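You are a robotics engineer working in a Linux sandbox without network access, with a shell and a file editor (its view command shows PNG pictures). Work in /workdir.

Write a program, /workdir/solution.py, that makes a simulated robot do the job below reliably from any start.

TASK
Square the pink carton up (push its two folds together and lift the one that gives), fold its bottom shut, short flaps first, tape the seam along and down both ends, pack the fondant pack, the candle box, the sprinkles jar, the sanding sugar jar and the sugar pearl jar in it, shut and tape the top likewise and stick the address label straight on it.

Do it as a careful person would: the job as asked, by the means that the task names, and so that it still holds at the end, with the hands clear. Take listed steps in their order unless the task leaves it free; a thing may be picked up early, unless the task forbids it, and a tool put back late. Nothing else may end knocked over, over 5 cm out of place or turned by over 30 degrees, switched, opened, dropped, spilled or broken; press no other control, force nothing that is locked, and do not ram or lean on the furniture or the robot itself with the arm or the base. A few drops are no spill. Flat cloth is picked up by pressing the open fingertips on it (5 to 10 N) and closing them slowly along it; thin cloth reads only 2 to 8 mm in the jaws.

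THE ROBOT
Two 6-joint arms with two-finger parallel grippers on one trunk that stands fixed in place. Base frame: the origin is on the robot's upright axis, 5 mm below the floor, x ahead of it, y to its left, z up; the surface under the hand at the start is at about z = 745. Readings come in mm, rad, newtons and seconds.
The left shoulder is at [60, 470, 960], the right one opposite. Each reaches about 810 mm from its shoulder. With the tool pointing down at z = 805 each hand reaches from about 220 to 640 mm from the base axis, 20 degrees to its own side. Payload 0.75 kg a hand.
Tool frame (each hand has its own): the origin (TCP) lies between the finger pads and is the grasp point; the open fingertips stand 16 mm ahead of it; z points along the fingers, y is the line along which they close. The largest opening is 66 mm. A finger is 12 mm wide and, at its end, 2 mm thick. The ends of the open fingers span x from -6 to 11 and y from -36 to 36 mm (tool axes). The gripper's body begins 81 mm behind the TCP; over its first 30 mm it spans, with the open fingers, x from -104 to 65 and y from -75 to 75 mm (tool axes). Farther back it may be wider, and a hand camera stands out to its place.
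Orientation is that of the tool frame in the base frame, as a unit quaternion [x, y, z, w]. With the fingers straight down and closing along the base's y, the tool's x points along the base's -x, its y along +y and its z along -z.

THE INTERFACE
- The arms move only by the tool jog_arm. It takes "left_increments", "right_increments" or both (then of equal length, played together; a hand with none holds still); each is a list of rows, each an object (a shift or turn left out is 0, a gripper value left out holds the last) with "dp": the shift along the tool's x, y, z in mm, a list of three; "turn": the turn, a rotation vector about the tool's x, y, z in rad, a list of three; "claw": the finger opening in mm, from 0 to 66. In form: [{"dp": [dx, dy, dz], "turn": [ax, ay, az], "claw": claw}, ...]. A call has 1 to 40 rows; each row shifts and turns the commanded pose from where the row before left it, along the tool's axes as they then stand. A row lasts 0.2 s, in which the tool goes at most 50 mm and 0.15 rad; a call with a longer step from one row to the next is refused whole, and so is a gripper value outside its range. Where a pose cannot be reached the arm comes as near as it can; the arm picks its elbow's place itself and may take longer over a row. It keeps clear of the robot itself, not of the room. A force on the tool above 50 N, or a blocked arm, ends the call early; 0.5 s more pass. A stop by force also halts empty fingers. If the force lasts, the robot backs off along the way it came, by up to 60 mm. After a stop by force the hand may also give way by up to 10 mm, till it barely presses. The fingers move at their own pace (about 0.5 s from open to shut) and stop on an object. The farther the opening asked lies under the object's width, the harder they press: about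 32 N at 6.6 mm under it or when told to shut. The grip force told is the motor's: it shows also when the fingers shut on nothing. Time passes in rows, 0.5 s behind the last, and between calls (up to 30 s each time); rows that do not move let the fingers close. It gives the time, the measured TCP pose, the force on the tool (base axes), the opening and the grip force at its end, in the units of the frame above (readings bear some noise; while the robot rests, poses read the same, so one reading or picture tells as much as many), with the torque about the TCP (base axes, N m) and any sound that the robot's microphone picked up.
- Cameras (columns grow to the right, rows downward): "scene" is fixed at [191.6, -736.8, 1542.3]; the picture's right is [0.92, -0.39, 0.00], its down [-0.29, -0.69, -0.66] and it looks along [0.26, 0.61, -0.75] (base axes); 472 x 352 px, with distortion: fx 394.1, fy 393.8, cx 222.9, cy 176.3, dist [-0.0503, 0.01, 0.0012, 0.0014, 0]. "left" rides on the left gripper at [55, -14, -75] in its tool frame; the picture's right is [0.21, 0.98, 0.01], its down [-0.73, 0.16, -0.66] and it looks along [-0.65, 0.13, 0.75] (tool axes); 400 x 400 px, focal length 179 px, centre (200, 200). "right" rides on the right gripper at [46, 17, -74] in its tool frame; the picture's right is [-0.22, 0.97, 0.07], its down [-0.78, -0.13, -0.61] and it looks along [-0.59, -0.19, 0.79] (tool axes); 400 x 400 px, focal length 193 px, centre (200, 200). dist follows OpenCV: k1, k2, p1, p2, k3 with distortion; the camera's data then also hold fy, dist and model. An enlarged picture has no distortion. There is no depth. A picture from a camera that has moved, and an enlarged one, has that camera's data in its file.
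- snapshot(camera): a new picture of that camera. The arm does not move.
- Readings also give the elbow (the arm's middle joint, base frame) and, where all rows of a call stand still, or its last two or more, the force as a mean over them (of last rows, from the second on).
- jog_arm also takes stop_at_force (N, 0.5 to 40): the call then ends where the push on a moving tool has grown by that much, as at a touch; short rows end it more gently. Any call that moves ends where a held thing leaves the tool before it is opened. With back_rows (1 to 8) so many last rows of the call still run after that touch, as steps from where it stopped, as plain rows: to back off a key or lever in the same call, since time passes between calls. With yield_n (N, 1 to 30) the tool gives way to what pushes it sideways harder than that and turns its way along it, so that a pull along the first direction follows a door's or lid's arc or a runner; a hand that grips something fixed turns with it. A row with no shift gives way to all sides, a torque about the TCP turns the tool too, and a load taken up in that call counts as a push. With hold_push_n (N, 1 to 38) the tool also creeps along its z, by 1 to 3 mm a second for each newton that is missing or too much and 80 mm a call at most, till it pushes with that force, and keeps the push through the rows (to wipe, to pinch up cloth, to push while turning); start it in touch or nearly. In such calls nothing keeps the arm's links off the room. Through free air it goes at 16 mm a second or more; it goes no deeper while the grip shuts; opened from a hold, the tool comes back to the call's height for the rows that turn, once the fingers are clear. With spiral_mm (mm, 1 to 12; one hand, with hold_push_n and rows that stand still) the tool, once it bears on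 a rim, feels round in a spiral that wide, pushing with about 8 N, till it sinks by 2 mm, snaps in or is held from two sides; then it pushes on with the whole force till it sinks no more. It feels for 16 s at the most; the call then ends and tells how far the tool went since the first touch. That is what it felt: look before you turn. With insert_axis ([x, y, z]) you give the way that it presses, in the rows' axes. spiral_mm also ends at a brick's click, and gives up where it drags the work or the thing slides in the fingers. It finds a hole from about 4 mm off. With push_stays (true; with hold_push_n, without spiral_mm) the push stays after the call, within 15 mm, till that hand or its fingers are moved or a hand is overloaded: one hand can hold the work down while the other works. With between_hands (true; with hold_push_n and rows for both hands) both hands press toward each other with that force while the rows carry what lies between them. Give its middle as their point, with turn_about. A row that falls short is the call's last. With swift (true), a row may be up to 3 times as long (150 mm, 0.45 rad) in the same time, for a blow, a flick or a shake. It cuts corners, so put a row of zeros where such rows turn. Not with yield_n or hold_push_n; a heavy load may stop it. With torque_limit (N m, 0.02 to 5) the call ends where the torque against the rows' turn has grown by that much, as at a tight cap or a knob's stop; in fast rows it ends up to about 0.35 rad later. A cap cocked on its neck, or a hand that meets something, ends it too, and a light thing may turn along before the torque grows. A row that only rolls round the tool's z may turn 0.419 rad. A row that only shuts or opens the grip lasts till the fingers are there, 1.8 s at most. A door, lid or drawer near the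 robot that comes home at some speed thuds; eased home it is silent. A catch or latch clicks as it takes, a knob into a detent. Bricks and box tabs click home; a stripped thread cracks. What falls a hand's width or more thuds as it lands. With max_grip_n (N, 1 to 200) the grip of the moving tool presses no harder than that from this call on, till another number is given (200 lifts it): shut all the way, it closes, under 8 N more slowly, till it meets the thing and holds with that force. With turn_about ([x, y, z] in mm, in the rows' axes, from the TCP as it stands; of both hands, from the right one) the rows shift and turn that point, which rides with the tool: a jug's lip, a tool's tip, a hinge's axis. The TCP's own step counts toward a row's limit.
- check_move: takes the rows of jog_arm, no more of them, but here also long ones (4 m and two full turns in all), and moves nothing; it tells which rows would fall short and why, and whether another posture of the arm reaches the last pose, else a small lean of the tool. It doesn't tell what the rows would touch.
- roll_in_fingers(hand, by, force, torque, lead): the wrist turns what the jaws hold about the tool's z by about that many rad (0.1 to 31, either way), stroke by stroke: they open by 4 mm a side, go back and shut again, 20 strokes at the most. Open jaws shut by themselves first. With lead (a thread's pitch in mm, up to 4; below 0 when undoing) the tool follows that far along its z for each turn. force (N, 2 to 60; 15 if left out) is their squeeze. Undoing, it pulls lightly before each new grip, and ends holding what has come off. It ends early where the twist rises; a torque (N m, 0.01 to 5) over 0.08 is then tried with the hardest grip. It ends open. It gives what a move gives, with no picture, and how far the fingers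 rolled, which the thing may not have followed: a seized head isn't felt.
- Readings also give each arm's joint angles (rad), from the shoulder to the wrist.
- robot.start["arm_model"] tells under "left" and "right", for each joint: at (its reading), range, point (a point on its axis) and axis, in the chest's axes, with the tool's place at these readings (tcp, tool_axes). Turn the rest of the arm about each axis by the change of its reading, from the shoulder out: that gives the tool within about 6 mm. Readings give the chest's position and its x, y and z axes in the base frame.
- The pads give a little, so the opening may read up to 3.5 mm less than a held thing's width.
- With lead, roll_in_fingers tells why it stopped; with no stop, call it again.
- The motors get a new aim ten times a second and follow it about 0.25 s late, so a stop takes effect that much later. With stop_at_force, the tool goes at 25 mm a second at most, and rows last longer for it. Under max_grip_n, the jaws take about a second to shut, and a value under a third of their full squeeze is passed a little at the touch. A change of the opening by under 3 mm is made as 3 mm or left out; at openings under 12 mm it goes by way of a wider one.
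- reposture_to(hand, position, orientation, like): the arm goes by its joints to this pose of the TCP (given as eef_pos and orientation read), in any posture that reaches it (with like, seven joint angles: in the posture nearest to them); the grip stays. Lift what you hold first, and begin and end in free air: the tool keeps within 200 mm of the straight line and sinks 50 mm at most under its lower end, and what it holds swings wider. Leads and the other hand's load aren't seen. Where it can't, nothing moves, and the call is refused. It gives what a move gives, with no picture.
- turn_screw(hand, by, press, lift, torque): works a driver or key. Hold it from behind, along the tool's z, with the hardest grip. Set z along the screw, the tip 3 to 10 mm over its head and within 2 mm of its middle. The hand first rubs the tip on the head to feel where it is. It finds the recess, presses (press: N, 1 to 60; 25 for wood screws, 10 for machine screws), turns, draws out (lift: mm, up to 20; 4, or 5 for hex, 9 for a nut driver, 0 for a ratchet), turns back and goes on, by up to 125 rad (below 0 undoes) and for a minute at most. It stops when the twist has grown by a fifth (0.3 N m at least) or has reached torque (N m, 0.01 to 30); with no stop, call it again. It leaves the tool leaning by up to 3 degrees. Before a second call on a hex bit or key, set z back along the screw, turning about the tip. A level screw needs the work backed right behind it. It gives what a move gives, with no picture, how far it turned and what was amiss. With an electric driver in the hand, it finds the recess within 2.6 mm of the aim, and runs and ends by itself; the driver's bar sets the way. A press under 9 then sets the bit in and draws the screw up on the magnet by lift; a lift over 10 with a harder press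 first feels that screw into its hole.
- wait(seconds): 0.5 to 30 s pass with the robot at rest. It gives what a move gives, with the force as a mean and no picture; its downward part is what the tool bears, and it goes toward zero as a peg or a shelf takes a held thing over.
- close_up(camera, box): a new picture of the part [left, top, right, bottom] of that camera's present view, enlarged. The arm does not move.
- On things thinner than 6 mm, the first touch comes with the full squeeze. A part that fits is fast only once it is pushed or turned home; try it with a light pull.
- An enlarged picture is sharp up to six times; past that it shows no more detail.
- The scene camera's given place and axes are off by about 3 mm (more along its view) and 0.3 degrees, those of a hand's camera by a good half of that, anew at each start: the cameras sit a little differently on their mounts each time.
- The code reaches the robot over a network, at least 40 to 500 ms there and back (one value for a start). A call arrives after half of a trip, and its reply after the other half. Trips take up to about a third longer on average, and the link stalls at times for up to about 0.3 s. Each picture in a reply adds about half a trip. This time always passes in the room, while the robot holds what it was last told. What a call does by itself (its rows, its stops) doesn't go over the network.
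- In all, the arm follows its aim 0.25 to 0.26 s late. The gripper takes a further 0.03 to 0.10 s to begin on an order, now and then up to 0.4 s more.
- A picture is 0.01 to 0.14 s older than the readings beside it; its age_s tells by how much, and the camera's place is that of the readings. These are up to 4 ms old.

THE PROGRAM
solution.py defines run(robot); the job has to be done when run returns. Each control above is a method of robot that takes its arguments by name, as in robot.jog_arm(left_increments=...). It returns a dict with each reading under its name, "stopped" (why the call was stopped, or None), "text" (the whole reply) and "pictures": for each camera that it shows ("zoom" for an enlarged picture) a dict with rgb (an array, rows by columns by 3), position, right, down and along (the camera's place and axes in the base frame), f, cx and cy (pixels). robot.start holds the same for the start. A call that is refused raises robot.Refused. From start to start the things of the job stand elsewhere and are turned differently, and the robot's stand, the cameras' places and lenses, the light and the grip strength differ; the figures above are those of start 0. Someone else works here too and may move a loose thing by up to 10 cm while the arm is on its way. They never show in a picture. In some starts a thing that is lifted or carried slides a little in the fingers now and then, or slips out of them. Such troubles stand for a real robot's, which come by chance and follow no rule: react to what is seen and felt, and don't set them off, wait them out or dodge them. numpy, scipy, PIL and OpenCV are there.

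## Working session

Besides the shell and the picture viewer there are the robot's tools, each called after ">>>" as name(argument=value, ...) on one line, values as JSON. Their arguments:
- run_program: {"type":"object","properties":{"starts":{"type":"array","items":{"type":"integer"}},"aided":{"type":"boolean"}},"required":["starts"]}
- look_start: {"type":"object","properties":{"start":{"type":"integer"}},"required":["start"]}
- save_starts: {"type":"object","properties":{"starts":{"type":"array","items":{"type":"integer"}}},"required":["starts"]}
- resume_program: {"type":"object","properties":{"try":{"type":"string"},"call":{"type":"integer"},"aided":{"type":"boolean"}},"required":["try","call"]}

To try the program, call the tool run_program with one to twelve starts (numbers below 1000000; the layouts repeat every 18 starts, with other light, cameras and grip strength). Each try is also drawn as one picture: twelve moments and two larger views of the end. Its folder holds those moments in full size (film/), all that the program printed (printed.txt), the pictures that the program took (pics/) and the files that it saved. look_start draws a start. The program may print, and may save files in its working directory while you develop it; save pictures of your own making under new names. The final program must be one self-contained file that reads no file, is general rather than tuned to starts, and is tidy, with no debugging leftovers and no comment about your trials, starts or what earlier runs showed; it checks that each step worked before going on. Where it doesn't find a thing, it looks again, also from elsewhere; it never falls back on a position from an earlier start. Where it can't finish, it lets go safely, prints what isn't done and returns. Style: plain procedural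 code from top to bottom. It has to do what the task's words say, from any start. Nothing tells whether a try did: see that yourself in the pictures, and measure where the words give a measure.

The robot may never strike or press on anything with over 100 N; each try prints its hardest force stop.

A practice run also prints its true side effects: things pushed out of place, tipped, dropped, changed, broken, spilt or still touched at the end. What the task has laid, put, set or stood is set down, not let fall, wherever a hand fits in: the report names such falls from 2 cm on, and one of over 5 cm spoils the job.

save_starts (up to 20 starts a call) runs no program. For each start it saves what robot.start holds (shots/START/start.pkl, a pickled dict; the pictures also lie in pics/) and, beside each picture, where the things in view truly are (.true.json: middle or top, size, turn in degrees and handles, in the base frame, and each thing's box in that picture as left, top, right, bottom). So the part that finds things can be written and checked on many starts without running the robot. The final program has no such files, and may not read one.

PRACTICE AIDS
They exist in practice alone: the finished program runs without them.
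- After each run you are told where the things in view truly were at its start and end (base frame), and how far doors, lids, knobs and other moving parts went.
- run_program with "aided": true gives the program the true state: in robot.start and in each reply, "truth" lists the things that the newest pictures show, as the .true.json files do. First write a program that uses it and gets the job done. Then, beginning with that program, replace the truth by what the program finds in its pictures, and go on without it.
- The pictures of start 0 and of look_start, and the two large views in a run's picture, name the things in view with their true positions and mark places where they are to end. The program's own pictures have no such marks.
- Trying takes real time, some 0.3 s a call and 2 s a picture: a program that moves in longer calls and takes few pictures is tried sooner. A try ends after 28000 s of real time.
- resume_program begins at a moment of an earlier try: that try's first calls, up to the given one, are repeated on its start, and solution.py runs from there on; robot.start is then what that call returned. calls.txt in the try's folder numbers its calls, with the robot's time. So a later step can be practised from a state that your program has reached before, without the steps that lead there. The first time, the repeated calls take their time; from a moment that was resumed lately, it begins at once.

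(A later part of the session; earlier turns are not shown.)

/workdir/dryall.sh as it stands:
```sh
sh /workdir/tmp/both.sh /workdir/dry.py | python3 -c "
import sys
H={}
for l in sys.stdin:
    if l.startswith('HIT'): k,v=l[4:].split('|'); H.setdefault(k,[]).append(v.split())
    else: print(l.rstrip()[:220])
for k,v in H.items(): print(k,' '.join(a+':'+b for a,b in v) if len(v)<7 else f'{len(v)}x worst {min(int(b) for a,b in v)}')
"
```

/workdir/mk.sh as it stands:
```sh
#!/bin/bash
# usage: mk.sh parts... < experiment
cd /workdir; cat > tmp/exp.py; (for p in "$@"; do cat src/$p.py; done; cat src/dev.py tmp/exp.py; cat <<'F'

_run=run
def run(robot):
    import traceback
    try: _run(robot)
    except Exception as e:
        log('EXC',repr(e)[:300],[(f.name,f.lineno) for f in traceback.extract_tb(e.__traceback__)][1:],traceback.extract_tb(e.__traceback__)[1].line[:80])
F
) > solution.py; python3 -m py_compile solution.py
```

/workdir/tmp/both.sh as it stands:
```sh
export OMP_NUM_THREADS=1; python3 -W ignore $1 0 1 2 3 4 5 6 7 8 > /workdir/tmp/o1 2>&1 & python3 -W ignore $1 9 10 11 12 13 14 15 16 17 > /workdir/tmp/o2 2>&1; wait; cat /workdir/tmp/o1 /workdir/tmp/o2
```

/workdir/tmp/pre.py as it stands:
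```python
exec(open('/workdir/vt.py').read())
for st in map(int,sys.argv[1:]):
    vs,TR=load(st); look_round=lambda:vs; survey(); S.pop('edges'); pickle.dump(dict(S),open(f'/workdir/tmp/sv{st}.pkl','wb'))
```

```bash
cd /workdir && ls && wc -l src/*.py && cat all.sh && cat tmp/whole.py && cat src/dev.py
```

```text
__pycache__
all.sh
dry.py
dryall.sh
ed.py
mk.sh
mont.py
pics
runs
shots
show.sh
solution.py
src
start0
tmp
tools.py
vt.py
  346 src/base.py
  198 src/base_old.py
   80 src/carton.py
  137 src/dev.py
   19 src/dev0.py
  117 src/flaps.py
   23 src/flip.py
  167 src/goods.py
   53 src/label.py
  144 src/open.py
   59 src/room.py
  147 src/see.py
   92 src/survey.py
   84 src/tape.py
  141 src/things.py
 1807 total
#!/bin/bash
(cat /workdir/tmp/whole.py; cat) | /workdir/mk.sh base room see survey things carton goods flaps open tape flip label
def shut_and_tape(k):
    short_flaps(); long_flaps(); hold_seam(); mark(k+'hold')
def taping(k):
    take_gun(); roll_tape(); stand_back(['left']); return_gun(); stand_back(['right']); peek(S['work']+S['height']*UP,200); mark(k+'taped')
def s_survey(): survey(); gauge(); stand_back()
def s_open():
    if not square_up(): raise Failed('not square')
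STEPS=[('survey',s_survey),('laid',lay_out),('square',s_open),('stood',stand_on_end),('set',set_carton),('bshut',lambda:shut_and_tape('b')),('btape',lambda:taping('b')),
 ('flip',turn_over),('set2',set_carton),('splay',lambda:(splay(HANDS,100),splay(('near','far'),82))),('pack',pack),('erect',erect),('tshut',lambda:shut_and_tape('t')),('ttape',lambda:taping('t')),('label',stick_label)]
def steps(first=None,last=None):
    N=[s[0] for s in STEPS]
    for k,f in STEPS[N.index(first) if first else 0:N.index(last)+1 if last else None]: S['step']=k; f(); mark(k)

# ================================================================ practice harness
import json, pickle, copy, os, time as _time
np.set_printoptions(precision=1,suppress=True,linewidth=200)
_LOG=open('log.txt','a')
def log(*a):
    print(*a,file=_LOG); _LOG.flush()
TR={}
class Dev:
    def __init__(s,robot,n=0):
        s.r=robot; s.n=n; s.start=robot.start; s.Refused=robot.Refused; s.take(robot.start); s.rec=open('rec.pkl','ab')
    def take(s,r):
        if r.get('truth'):
            for t in r['truth']: t['n']=s.n; TR[t['name'].replace('pink carton ','')]=t
    def __getattr__(s,name):
        f=getattr(s.r,name)
        def g(**k):
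            r=f(**k); s.n+=1; s.take(r)
            d={a:b for a,b in r.items() if a not in('pictures',)}
            d['pics']={c:{a:b for a,b in p.items() if a!='rgb'} for c,p in r.get('pictures',{}).items()}
            for c,p in r.get('pictures',{}).items():
                cv2.imwrite(f'p{s.n:04d}.png',p['rgb'][:,:,::-1])
            pickle.dump((s.n,name,{a:b for a,b in k.items() if 'incre' not in a},d,copy.deepcopy({k:S.get(k) for k in('command','trim')+STATE})),s.rec); s.rec.flush()
            extra=[l for l in r.get('text','').split('\n') if l and not l.startswith(('time','left_','right_','chest','left joints','right joints','stops so far'))]
            if extra and name not in('snapshot','close_up'): log(f'  [{s.n}]',' | '.join(extra)[:260])
            return r
        return g
def mark(tag):
    n=S['robot'].n
    pickle.dump((n,{k:v for k,v in S.items() if k!='robot'},TR),open(f'state_{tag}.pkl','wb'))
    log('MARK',tag,'call',n,'t',S['reading']['time'],_time.strftime('%H:%M:%S'))
def dev_begin(robot,run=None,tag=None):
    if run is None:
        begin(Dev(robot)); return
    import glob
    n,st,tr=pickle.load(open(glob.glob(f'/workdir/runs/{run:03d}_*/state_{tag}.pkl')[0],'rb'))
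    TR.update(tr); S.update(st); S['robot']=Dev(robot,n)
    for k in STATE: S.setdefault(k,{h:np.zeros(6) for h in HANDS})
    if 'left_eef_pos' in robot.start: S['reading']=robot.start
def rep(tag='',hands=HANDS):
    s=f"[{S['robot'].n}] {tag} t={S['reading']['time']}"
    for h in ([hands] if isinstance(hands,str) else hands):
        s+=f" | {h[0]} p{pose(h)[0].astype(int)} e{(pose(h)[0]-aimed(h)[0]).round().astype(int)} F{force(h).astype(int)} M{(10*moment(h)).round().astype(int)} w{opening(h)}"
    log(s)
def _proj(c,P):
    d=np.asarray(P,float)-c['position']; z=d@c['along']
    return np.array([c['cx']+c['f']*(d@c['right'])/z,c['cy']+c['f']*(d@c['down'])/z]),c['f']/z
def peek(P,half=220,tag=''):
    if 'devcam' not in S: S['devcam']={k:v for k,v in S['robot'].snapshot(camera='scene')['pictures']['scene'].items() if k!='rgb'}
    (u,v),k=_proj(S['devcam'],P); w=min(half*k,235); h=w*0.745
    u=np.clip(u,w,472-w); v=np.clip(v,h,352-h)
    S['robot'].close_up(camera='scene',box=[int(u-w),int(v-h),int(u+w),int(v+h)])
    tell(tag)
def tell(tag=''):
    n=S['robot'].n
    s=' '.join(f"{''.join(w[0] for w in k.split())}={t['now']:.0f}" for k,t in sorted(TR.items(),key=lambda e:e[0].split()[::-1]) if 'now' in t and t['n']==n)
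    for k in ('pink carton','inside','blue tape gun'):
        t=TR.get(k)
        if t and t['n']==n: s+=f" {k[-6:]}:{np.array(t.get('centre',t.get('top'))).astype(int)} y{t['yaw']:.0f} t{t.get('tilt')}"
    log(f'[{n}] {tag} TRUE',s)
def dev_at(robot,run,n,tag):
    """resume at call n (a picture call, or one followed by another call) of a run"""
    import glob
    dev_begin(robot,run,tag); S['robot'].n=n
    for t in TR.values(): t['n']=min(t['n'],n-1)
    with open(glob.glob(f'/workdir/runs/{run:03d}_*/rec.pkl')[0],'rb') as f:
        while True:
            r=pickle.load(f)
            if r[0]<=n and 'left_eef_pos' in r[3]: S['reading']=r[3]
            if r[0]==n+1: S.update(r[4]); break

OFF6={'left':np.radians([-1,.8,-.7,2.4,.7,-3.7]),'right':np.radians([-1.5,1.4,-1.5,2.7,2.9,4.7])}
def adopt(off=OFF6):
    S['offset']=off; S['aim']={h:joints_for(h,*S['command'][h],joints(h))+off[h] for h in HANDS}; S['lead']={h:np.zeros(6) for h in HANDS}; S['trim']={h:np.zeros(6) for h in HANDS}
def true_carton():
    """origin = centre of the front wall's inner face; axes a,b,n; wall angle"""
    n0=max(t['n'] for k,t in TR.items() if 'flap' in k or 'wall' in k); ts={k:t for k,t in TR.items() if t['n']==n0}
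    th=next((t['now'] if k!='back wall' else 180-t['now'] for k,t in ts.items() if 'wall' in k),None)
    if th is None: th=TR['left wall']['now']
    d=vec(np.cos(np.radians(th)),0,np.sin(np.radians(th))); A=[];B=[]
    mid={'front':vec(0,0,0),'back':150*d,'left':vec(-110,0,0)+75*d,'right':vec(110,0,0)+75*d}; nn=vec(d[2],0,-d[0]); o={'front':-UP,'back':UP,'left':-nn,'right':nn}
    for k,t in ts.items():
        w=k.split()
        if w[-1]=='wall': A.append(mid[w[0]]+1.5*o[w[0]]); B.append(t['centre'])
        if k=='pink carton': A.append(-1.5*UP); B.append(t['centre'])
        if w[-1]=='flap': A.append(mid[w[0]]+1.5*o[w[0]]+vec(0,(1 if w[1]=='top' else -1)*(47 if w[0] in HANDS else 50.5),0)); B.append(t['pivot'])
    A=np.array(A);B=np.array(B); R=Rotation.align_vectors(B-B.mean(0),A-A.mean(0))[0].as_matrix()
    return B.mean(0)-R@A.mean(0),R,th
def frame(end=-1):
    """middle of the long flaps' hinges at the upper end, seam direction (pointing right or ahead), and the direction across"""
    O,F,th=true_carton(); a=unit(F[:,0]*vec(1,1,0)); a*=np.sign(a@vec(1,-1,0))
    return O+F@vec(75*np.cos(np.radians(th)),50.5*np.sign(F[2,1]),75*np.sin(np.radians(th))),a,np.cross(UP,a)
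def truth0(st):
    return {t['name'].replace('pink carton ',''):t for c in ('scene','left','right') for t in json.load(open(f'/workdir/shots/{st%18}/pics/000_{c}.true.json'))['things']}
def true_gun():
    """roller middle and gun axes in the right tool's frame"""
    g=TR['blue tape gun']; p,R=pose('right'); H=vec(*g['handles'][0]); G0=R@spin(vec(0,1,0),-10)@np.diag([-1.,1,-1])
    def f(r):
        G=rotmat(r)@G0
        return np.r_[H+G@vec(92.9,16.6,0)-g['centre'],wrap(bearing(G[:,0])-g['yaw'])*np.hypot(*G[:2,0]),np.degrees(np.arccos(G[2,2]))-g['tilt'],.5*(np.abs(G[2])@g['size']-np.diff(g['foot_top_z'])),r]
    G=rotmat(least_squares(f,vec(.01,.01,0)).x)@G0
    return R.T@(H+G@vec(232,-33.5,0)-p),R.T@G
def gunrep(C,a,m):
    P,G=true_gun(); p,R=pose('right'); log('   roller',np.array([a,m,UP])@(p+R@P-C),'in hand',P,np.degrees(rotvec(G@np.diag([-1.,1,-1]))))
def gauge():
    """shift from the true frame to the program's, by the flat carton"""
    O,F,th=true_carton(); S['gauge']=vec(*S['flat'][:2],S['table']+3)-O-75*F[:,0]; log('gauge',S['gauge'])
TN={'fondant pack':'fondant pack','candle box':'candle box','red jar':'sprinkles jar','blue jar':'sanding sugar jar','white jar':'sugar pearl jar','label':'address label','gun':'blue tape gun'}
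def seen_log(k,n,score,doubt,agree):
    if 'gauge' not in S or TN.get(k) not in TR: return
    t=TR[TN[k]]; c=vec(*(t['handles'][0] if k=='gun' else t['centre']))+S['gauge']
    log(f"[{S['robot'].n}] seen {k}",n[:3].round(),'err',np.r_[n[:2]-c[:2],0 if 'jar' in k else wrap(n[2]-t['yaw']-90*(k=='label'),180)],f'sc {score:.2f}',doubt[:2],agree)
def carton_log(shape,n,views,inside,around,agree):
    e=''
    try:
        O,F,th=true_carton(); c={'lying_faces':O,'standing_faces':frame()[0]}.get(shape.__name__,O+75*F[:,0])+S['gauge']
        e=np.r_[n[:2]-c[:2],wrap(n[2]-bearing(F[:,0]),180)],round(th)
    except Exception as x: pass
    log(f"[{S['robot'].n}] carton",n.round(),'err',*e,f'in {inside:.2f} out {around:.2f}',agree); tell() if len(n)>4 else 0
    ims=[]
    for v in views:
        im=v['rgb'].copy()
        for ring in project(v,shape(*n)): cv2.polylines(im,[ring.round().astype(np.int32)],True,(0,255,0),1)
        ims.append(cv2.resize(im,(400,400)))
    cv2.imwrite(f"c{S['robot'].n:04d}.png",np.hstack(ims)[:,:,::-1])
def dev_from(robot,run,tag):
    """resume whichever try of the run(s) matches robot.start"""
    import glob
    best=[]
    for f in glob.glob(f'/workdir/runs/{run}*/state_{tag}.pkl'): best.append(pickle.load(open(f,'rb')))
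    def far(b):
        if 'left_eef_pos' in robot.start: return sum(np.abs(np.subtract(b[1]['reading'][h+'_eef_pos'],robot.start[h+'_eef_pos'])).sum() for h in HANDS)
        return 0
    if 'left_eef_pos' not in robot.start and len(best)>1: robot.start=robot.wait(seconds=.5); k=1
    else: k=0
    n,st,tr=min(best,key=far); TR.update(tr); S.update(st); S['robot']=Dev(robot,n+k)
    if 'left_eef_pos' in robot.start: S['reading']=robot.start
```

```bash
cd /workdir && cat src/base.py src/room.py
```

```text
import re

import cv2
import numpy as np
from scipy.optimize import least_squares
from scipy.spatial.transform import Rotation

HANDS = ("left", "right")
SIDE = {"left": 1.0, "right": -1.0}
UP = np.array([0.0, 0.0, 1.0])
TIP = 16.0              # the fingertips stand this far ahead of the TCP

S = {}                  # what is known so far: the robot, its last reading, the commanded poses, the things


class Failed(Exception):
    """A step did not work and could not be put right."""


# ---------------------------------------------------------------- geometry

def vec(*v):
    return np.array(v, float)


def unit(v):
    return np.asarray(v, float) / np.linalg.norm(v)


def heading(deg):
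    return vec(np.cos(np.radians(deg)), np.sin(np.radians(deg)), 0)


def bearing(v):
    return np.degrees(np.arctan2(v[1], v[0]))


def wrap(deg, period=360.0):
    return (deg + period / 2) % period - period / 2


def spin(axis, deg):
    return Rotation.from_rotvec(unit(axis) * np.radians(deg)).as_matrix()


def rotvec(R):
    return Rotation.from_matrix(R).as_rotvec()


def rotmat(v):
    return Rotation.from_rotvec(v).as_matrix()


def aim(z, y=None, x=None):
    """Tool axes with the fingers along z, and the tool's y or x as near as can be to the one given."""
    z = unit(z)
    y = unit(np.cross(z, x)) if y is None else unit(y - z * np.dot(y, z))
    return np.column_stack([np.cross(y, z), y, z])


# ---------------------------------------------------------------- the arms

UPPER_ARM, FOREARM, HAND = 305.85, 300.0, 199.7
ELBOW_SET = np.arctan2(59.55, 300.0)
LOW = vec(-3.054, -1.815, 0.035, -3.054, -1.832, -3.054)
HIGH = vec(3.054, 1.221, 3.106, 3.054, 2.199, 3.054)
STIFFNESS = vec(50, 230, 230, 65, 45, 10)       # of the joints, N m for each radian
FRICTION = vec(4, 12, 12, 4, 3, 8) / 1000       # so many radians a joint stays behind its motor's aim
SAG = vec(15, 30, 35, 60, 60, 60) / 1000        # and at most so many it gives way under the weight
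LONGEST_LEAD = 75.0     # the robot drops a command that lies farther than this from the tool
STATE = ("aim", "lead", "push", "sense")
MIRROR = np.diag([1.0, -1.0, 1.0])
TOOL_AT_ZERO = np.array([[0.0, 0, 1], [0, 1, 0], [-1, 0, 0]])


def about(i, rad):
    c, s = np.cos(rad), np.sin(rad)
    R = np.eye(3)
    j, k = (i + 1) % 3, (i + 2) % 3
    R[j, j], R[j, k], R[k, j], R[k, k] = c, -s, s, c
    return R


def arm_points(hand, q):
    """Elbow, wrist, TCP and tool axes at the six joint angles q."""
    R = about(2, q[0]) @ about(1, q[1])
    elbow = vec(60, -470, 960) + R @ vec(59.55, 0, 300)
    R = R @ about(1, q[2] - np.pi / 2)
    wrist = elbow + FOREARM * R[:, 0]
    R = R @ about(0, q[3]) @ about(1, q[4]) @ about(0, q[5])
    M = MIRROR if hand == "left" else np.eye(3)
    return *(np.array([elbow, wrist, wrist + HAND * R[:, 0]]) @ M + S["base"][hand]), M @ R @ TOOL_AT_ZERO @ M


def joints_for(hand, p, R, near):
    """The joint angles nearest to `near` for a pose, whatever their range; None beyond the arm's length."""
    p = p - S["base"][hand]
    if hand == "left":
        p, R = MIRROR @ p, MIRROR @ R @ MIRROR
    w = p - HAND * R[:, 2] - vec(60, -470, 960)
    out, far = np.hypot(w[0], w[1]), np.linalg.norm(w)
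    if not 120 < far < UPPER_ARM + FOREARM - 1:
        return None
    lift = np.arccos((UPPER_ARM ** 2 + far ** 2 - FOREARM ** 2) / (2 * UPPER_ARM * far))
    bend = np.arccos((far ** 2 - UPPER_ARM ** 2 - FOREARM ** 2) / (2 * UPPER_ARM * FOREARM))
    q = [np.arctan2(w[1], w[0]), np.arctan2(out, w[2]) - lift - ELBOW_SET, bend + ELBOW_SET]
    W = (about(2, q[0]) @ about(1, q[1] + q[2] - np.pi / 2)).T @ R @ TOOL_AT_ZERO.T
    ways = []
    for s in (1, -1):
        way = vec(*q, np.arctan2(s * W[1, 0], -s * W[2, 0]), s * np.arccos(np.clip(W[0, 0], -1, 1)),
                  np.arctan2(s * W[0, 1], s * W[0, 2]))
        ways.append(near + wrap(way - near, 2 * np.pi))
    return min(ways, key=lambda way: np.abs(way - near).sum())


def joint_room(q):
    return -1.0 if q is None else min((q - LOW).min(), (HIGH - q).min())


def jacobian(hand, q):
    """Metres and radians at the TCP for each radian of each joint."""
    p, R = arm_points(hand, q)[2:]
    columns = []
    for nudge in 1e-5 * np.eye(6):
        p1, R1 = arm_points(hand, q + nudge)[2:]
        columns.append(np.r_[(p1 - p) / 1000, rotvec(R1 @ R.T)] / 1e-5)
    return np.column_stack(columns)


def read_pose(hand):
    r = S["reading"]
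    return r[hand + "_eef_pos"] + S["base"][hand], Rotation.from_quat(r[hand + "_orientation"]).as_matrix()


def joints(hand):
    """The true joint angles: those read, put right by the offsets found in the calibration."""
    q = np.delete(np.array(S["reading"][hand + "_joint angles"], float), 2)
    finer = joints_for(hand, *read_pose(hand), q)
    return (q if finer is None or np.abs(finer - q).max() > 0.03 else finer) + S["offset"][hand]


def pose(hand):
    return arm_points(hand, joints(hand))[2:]


def force(hand):
    return np.array(S["reading"][hand + "_wrist_force"], float)


def moment(hand):
    return np.array(S["reading"][hand + "_moment"], float)


def opening(hand):
    return S["reading"][hand + "_gripper_width"]


def aimed(hand):
    return arm_points(hand, S["aim"][hand])[2:]


def way(p=None, R=None, claw=None, push=None, q=None):
    """A way point: reached along a line, or with all joints turning evenly if they are given.

    `push` is the force that the hand is to press with there, with or without a torque about the TCP."""
    return dict(p=p, R=R, claw=claw, push=None if push is None else np.r_[push, 0, 0, 0][:6], q=q)


def leg(hand, q0, point, speed, turn, rows=None):
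    """The joint angles from q0 to a way point, one row apart."""
    p0, R0 = arm_points(hand, q0)[2:]
    if point["q"] is not None:
        change = point["q"] - q0
        rates = [jacobian(hand, q0 + t * change) @ change for t in np.linspace(0, 1, 5)]
        need = max(max(np.linalg.norm(r[:3]) * 5000 / speed, np.linalg.norm(r[3:]) / turn) for r in rates)
        rows = rows or int(max(need, np.abs(change).max() / 0.2)) + 1
        return [q0 + change * k / rows for k in range(1, rows + 1)]
    shift = np.zeros(3) if point["p"] is None else point["p"] - p0
    twist = np.zeros(3) if point["R"] is None else rotvec(R0.T @ point["R"])
    rows = rows or int(max(np.linalg.norm(shift) * 5 / speed, np.linalg.norm(twist) / turn)) + 1
    out = [q0]
    for k in range(1, rows + 1):
        out.append(joints_for(hand, p0 + shift * k / rows, R0 @ rotmat(twist * k / rows), out[-1]))
        if joint_room(out[-1]) < 0:
            raise Failed(f"the {hand} arm does not reach {np.round(p0 + shift * k / rows)}")
    return out[1:]


def ordered(hand, q, lead):
    """The pose to command so that the motors aim `lead` beyond the true joint angles q."""
    return arm_points(hand, np.clip(q + lead - S["offset"][hand], LOW + 0.01, HIGH - 0.01))[2:]


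def lead_for(hand, q, push):
    """How far the motors must aim beyond the joint angles q for the hand to press with that force and torque."""
    J = jacobian(hand, q)
    lead = J.T @ push / STIFFNESS
    return lead / max(1.0, 1000 * np.linalg.norm(J[:3] @ lead) / (0.7 * LONGEST_LEAD))


def strain(hand):
    return np.linalg.norm(S["command"][hand][0] - read_pose(hand)[0])


def state_of(hand):
    return np.array([S[key][hand] for key in STATE])


def plan_rows(paths, speed, turn):
    """For each hand its rows, the hands in time with each other.

    A row holds the joint angles, the motors' lead, the part of it that is a push, the way that each joint last
    turned (its friction acts against that), and the opening."""
    plan = {hand: [(state_of(hand), None)] for hand in paths}
    for i in range(max(len(path) for path in paths.values())):
        points = {hand: path[min(i, len(path) - 1)] for hand, path in paths.items()}
        rows = max(len(leg(hand, plan[hand][-1][0][0], point, speed, turn)) for hand, point in points.items())
        for hand, point in points.items():
            q0, _, push0, sense = plan[hand][-1][0]
            steps = leg(hand, q0, point, speed, turn, rows)
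            push1 = 0 if point["push"] is None else lead_for(hand, steps[-1], point["push"])
            for k, (before, q) in enumerate(zip([q0] + steps, steps)):
                sense = np.clip(sense + (q - before) / 0.003, -1, 1)
                push = push0 + (push1 - push0) * (k + 1) / rows
                plan[hand].append((np.array([q, S["trim"][hand] + FRICTION * sense + push, push, sense]), point["claw"]))
    return {hand: rows[1:] for hand, rows in plan.items()}


def short_rows(plan):
    """The same plan, with rows that are too long for the robot split up."""
    fine, last = {hand: [] for hand in plan}, {hand: state_of(hand) for hand in plan}
    for rows in zip(*plan.values()):
        parts = 1
        for hand, (state, _) in zip(plan, rows):
            (p0, R0), (p1, R1) = ordered(hand, *last[hand][:2]), ordered(hand, *state[:2])
            parts = max(parts, 1 + int(max(np.linalg.norm(p1 - p0) / 45, np.linalg.norm(rotvec(R0.T @ R1)) / 0.135,
                                           np.abs(state[0] - last[hand][0]).max() / 0.25)))
        for hand, (state, claw) in zip(plan, rows):
            fine[hand] += [(last[hand] + (state - last[hand]) * (k + 1) / parts, claw) for k in range(parts)]
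            last[hand] = state
    return fine


def play(plan, options):
    """Send planned rows to the robot. Gives why they were stopped, or None, and the commanded poses on the way."""
    orders, passed = {}, {}
    for hand, rows in plan.items():
        passed[hand] = [S["command"][hand]] + [ordered(hand, *state[:2]) for state, _ in rows]
        orders[hand + "_increments"] = [
            {"dp": (R0.T @ (p1 - p0)).tolist(), "turn": rotvec(R0.T @ R1).tolist(),
             **({} if claw is None else {"claw": float(claw)})}
            for (p0, R0), (p1, R1), (_, claw) in zip(passed[hand], passed[hand][1:], rows)]
    S["reading"] = S["robot"].jog_arm(**orders, **options)
    return S["reading"]["stopped"] or ("out of reach" if "out of reach" in S["reading"]["text"] else None), passed


def move(left=None, right=None, speed=150, turn=0.12, loose=True, **options):
    """Take the hands through way points. Gives why the move was stopped, or None.

    With `loose`, the move goes on when something that lay between the fingers leaves them."""
    paths = {hand: [path] if isinstance(path, dict) else path for hand, path in zip(HANDS, (left, right)) if path}
    plan, restarts = plan_rows(paths, speed, turn), 0
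    while any(plan.values()):
        plan = short_rows(plan)
        part = {hand: rows[:40] for hand, rows in plan.items()}
        stopped, passed = play(part, options)
        if stopped and loose and "left the tool" in stopped and restarts < 12:
            restarts += 1
            row = re.search(r"row (\d+)", stopped)
            count = len(next(iter(plan.values())))
            done = min(int(row[1]) if row else 40, 40, count - 1)
            plan = {hand: plan.get(hand, [(state_of(hand), None)] * count)[done:] for hand in HANDS}
            for hand in HANDS:
                take_stock(hand)
        elif stopped:
            for hand in part if "row's line" in stopped else HANDS:
                take_stock(hand, passed[hand] if "row's line" in stopped else None)
            return stopped
        else:
            for hand, rows in part.items():
                S["command"][hand] = passed[hand][-1]
                for key, value in zip(STATE, rows[-1][0]):
                    S[key][hand] = value
            plan = {hand: rows[40:] for hand, rows in plan.items()}
            for hand in HANDS if max(map(strain, HANDS)) > LONGEST_LEAD else ():
                take_stock(hand)
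    return None


def travel(left=None, right=None, speed=200, turn=0.12):
    """Move through free air, and learn from where the hands come to rest how much the joints sag there."""
    stopped = move(left, right, speed, turn)
    if stopped:
        raise Failed("a hand was stopped on its way: " + stopped)
    for hand, path in zip(HANDS, (left, right)):
        if path and strain(hand) > 35 and np.linalg.norm(force(hand)) < 12:
            goal = way(q=S["aim"][hand])
            take_stock(hand)
            move(**{hand: goal})
        if path:
            short = S["aim"][hand] - joints(hand)
            S["trim"][hand] = np.clip(S["trim"][hand] + 0.8 * short, -SAG, SAG)
            S["aim"][hand], S["lead"][hand] = joints(hand), S["lead"][hand] + short


def take_stock(hand, line=None):
    """Note where a stop has left the commanded pose: on the rows' line as far as the tool got, or else at the tool."""
    p, R = read_pose(hand)
    places = [] if line else [(p, R)]
    for (p0, R0), (p1, R1) in zip(line, line[1:]) if line else []:
        t = np.clip(np.dot(p - p0, p1 - p0) / max(np.dot(p1 - p0, p1 - p0), 1e-9), 0, 1)
        places.append((p0 + t * (p1 - p0), R0 @ rotmat(t * rotvec(R0.T @ R1))))
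    S["command"][hand] = min(places, key=lambda place: np.linalg.norm(place[0] - p))
    q = joints_for(hand, *S["command"][hand], joints(hand) - S["offset"][hand])
    S["aim"][hand] = joints(hand)
    S["lead"][hand] = np.zeros(6) if q is None else q + S["offset"][hand] - joints(hand)
    S["push"][hand], S["sense"][hand] = np.zeros(6), np.zeros(6)


def course(hand, *path):
    """The joint angles all along a path, begun with the wrist bent its usual way."""
    steps = [joints_for(hand, path[0]["p"], path[0]["R"], vec(0, 0, 1.5, 0, 1.5, 0))]
    if steps[0] is not None and steps[0][4] < 0:
        steps[0] = wrap(steps[0] * vec(1, 1, 1, 1, -1, 1) + np.pi * vec(0, 0, 0, 1, 0, 1), 2 * np.pi)
    if joint_room(steps[0]) < 0:
        raise Failed(f"the {hand} arm does not reach {np.round(path[0]['p'])}")
    for point in path[1:]:
        steps += leg(hand, steps[-1], point, 150, 0.12)
    return np.array(steps)


def posture(hand, *path):
    return course(hand, *path)[0]


def onto(hand, *path):
    """A way point that takes the arm by its joints to the beginning of a path."""
    return way(q=posture(hand, *path), claw=path[0]["claw"])


def begin(robot):
    S.update(robot=robot, reading=robot.start, command={}, base={hand: np.zeros(3) for hand in HANDS})
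    for key in STATE + ("trim", "offset"):
        S[key] = {hand: np.zeros(6) for hand in HANDS}
    for hand in HANDS:
        take_stock(hand)


# ---------------------------------------------------------------- room for the hands

def block(centre, axes, size, round=False):
    return dict(centre=np.array(centre, float), axes=axes, size=np.array(size, float), round=round)


PLATFORM = block((0, 0, 783), np.eye(3), (356, 1200, 100))      # that the arms stand on


def gaps(points, blocks):
    """The distance from each point to the nearest of the blocks, below zero inside one."""
    least = np.full(points.shape[:-1], 1000.0)
    for b in blocks:
        local = np.abs((points - b["centre"]) @ b["axes"])
        if b["round"]:
            local[..., 0], local[..., 1] = np.hypot(local[..., 0], local[..., 1]), 0
        out = local - b["size"] / 2
        least = np.minimum(least, np.linalg.norm(np.maximum(out, 0), axis=-1) + np.minimum(out.max(-1), 0))
    return least


def lattice(*spans):
    return np.stack(np.meshgrid(*[np.linspace(*span) for span in spans]), -1).reshape(-1, len(spans))


def footprint(thing):
    ring = np.array([heading(deg) for deg in range(0, 360, 15)])
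    ring = ring / (1 if thing["round"] else np.abs(ring).max(1)[:, None])
    return thing["centre"] + (np.vstack([ring, ring + UP]) * thing["size"] / 2) @ thing["axes"].T


def hand_points(p, R, claw):
    u, v, t = lattice((-1, 1, 3), (-1, 1, 2), (0, 1, 7)).T
    return p + np.vstack([np.column_stack([u * (7 + 23 * t), v * (claw / 2 + 3 + 22 * t), TIP - 97 * t]),
                          lattice((-25, 25, 2), (-75, 75, 9), (-111, -81, 3)),
                          lattice((40, 65, 2), (-30, 30, 4), (-100, -70, 3)),
                          lattice((-111, -60, 4), (-21, 21, 3), (-140, -96, 3)),
                          lattice((-35, 35, 3), (-35, 35, 3), (-200, -120, 4))]) @ R.T


def stretch(hand, p, R):
    return np.linalg.norm(p - HAND * R[:, 2] - vec(60, 470 * SIDE[hand], 960) - S["base"][hand])


def reaches(hand, *path, most=592):
    """Whether the arm gets along a path with room in its joints, its elbow and its wrist never straight."""
    if max(stretch(hand, w["p"], w["R"]) for w in path) > most:
        return False
    try:
        steps = course(hand, *path)
    except Failed:
        return False
    return joint_room(steps) > 0.08 and steps[:, 4].min() > 0.2


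def obstacles(but=None):
    return [b for name, b in S["things"].items() if name != but] + S["carton blocks"] + [PLATFORM]
```

```bash
cd /workdir && (time sh tmp/both.sh tmp/pre.py) 2>&1 | tail -25; sh dryall.sh 2>&1 | tail -60
```

```text
real	0m43.463s
user	1m25.041s
sys	0m0.593s
16 EXC Failed('the candle box is out of reach') [('pack', 1018), ('shift', 963), ('pick', 921)]
bshut:hold_seam hands  18x worst -1
tshut:hold_seam hands  17x worst -1
pack:pick l label  1:-3
ttape:roll_tape r leaflet  1:-8 10:-8
ttape:roll_tape r platform  8x worst -7
label:take_label l platform  1:-10 10:-20
flip:turn_over r handle  2:-11 9:-11
pack:pick l red jar  3:-13 8:-4
pack:put hands  3:-14 7:-9
label:take_label l carton  5:-6 13:-6
pack:pick l white jar  7:-3
btape:roll_tape r leaflet  10:-8
tshut:short_flaps r leaflet  10:-1
pack:pick r carton  11:-2
laid:put hands  15:-9
```

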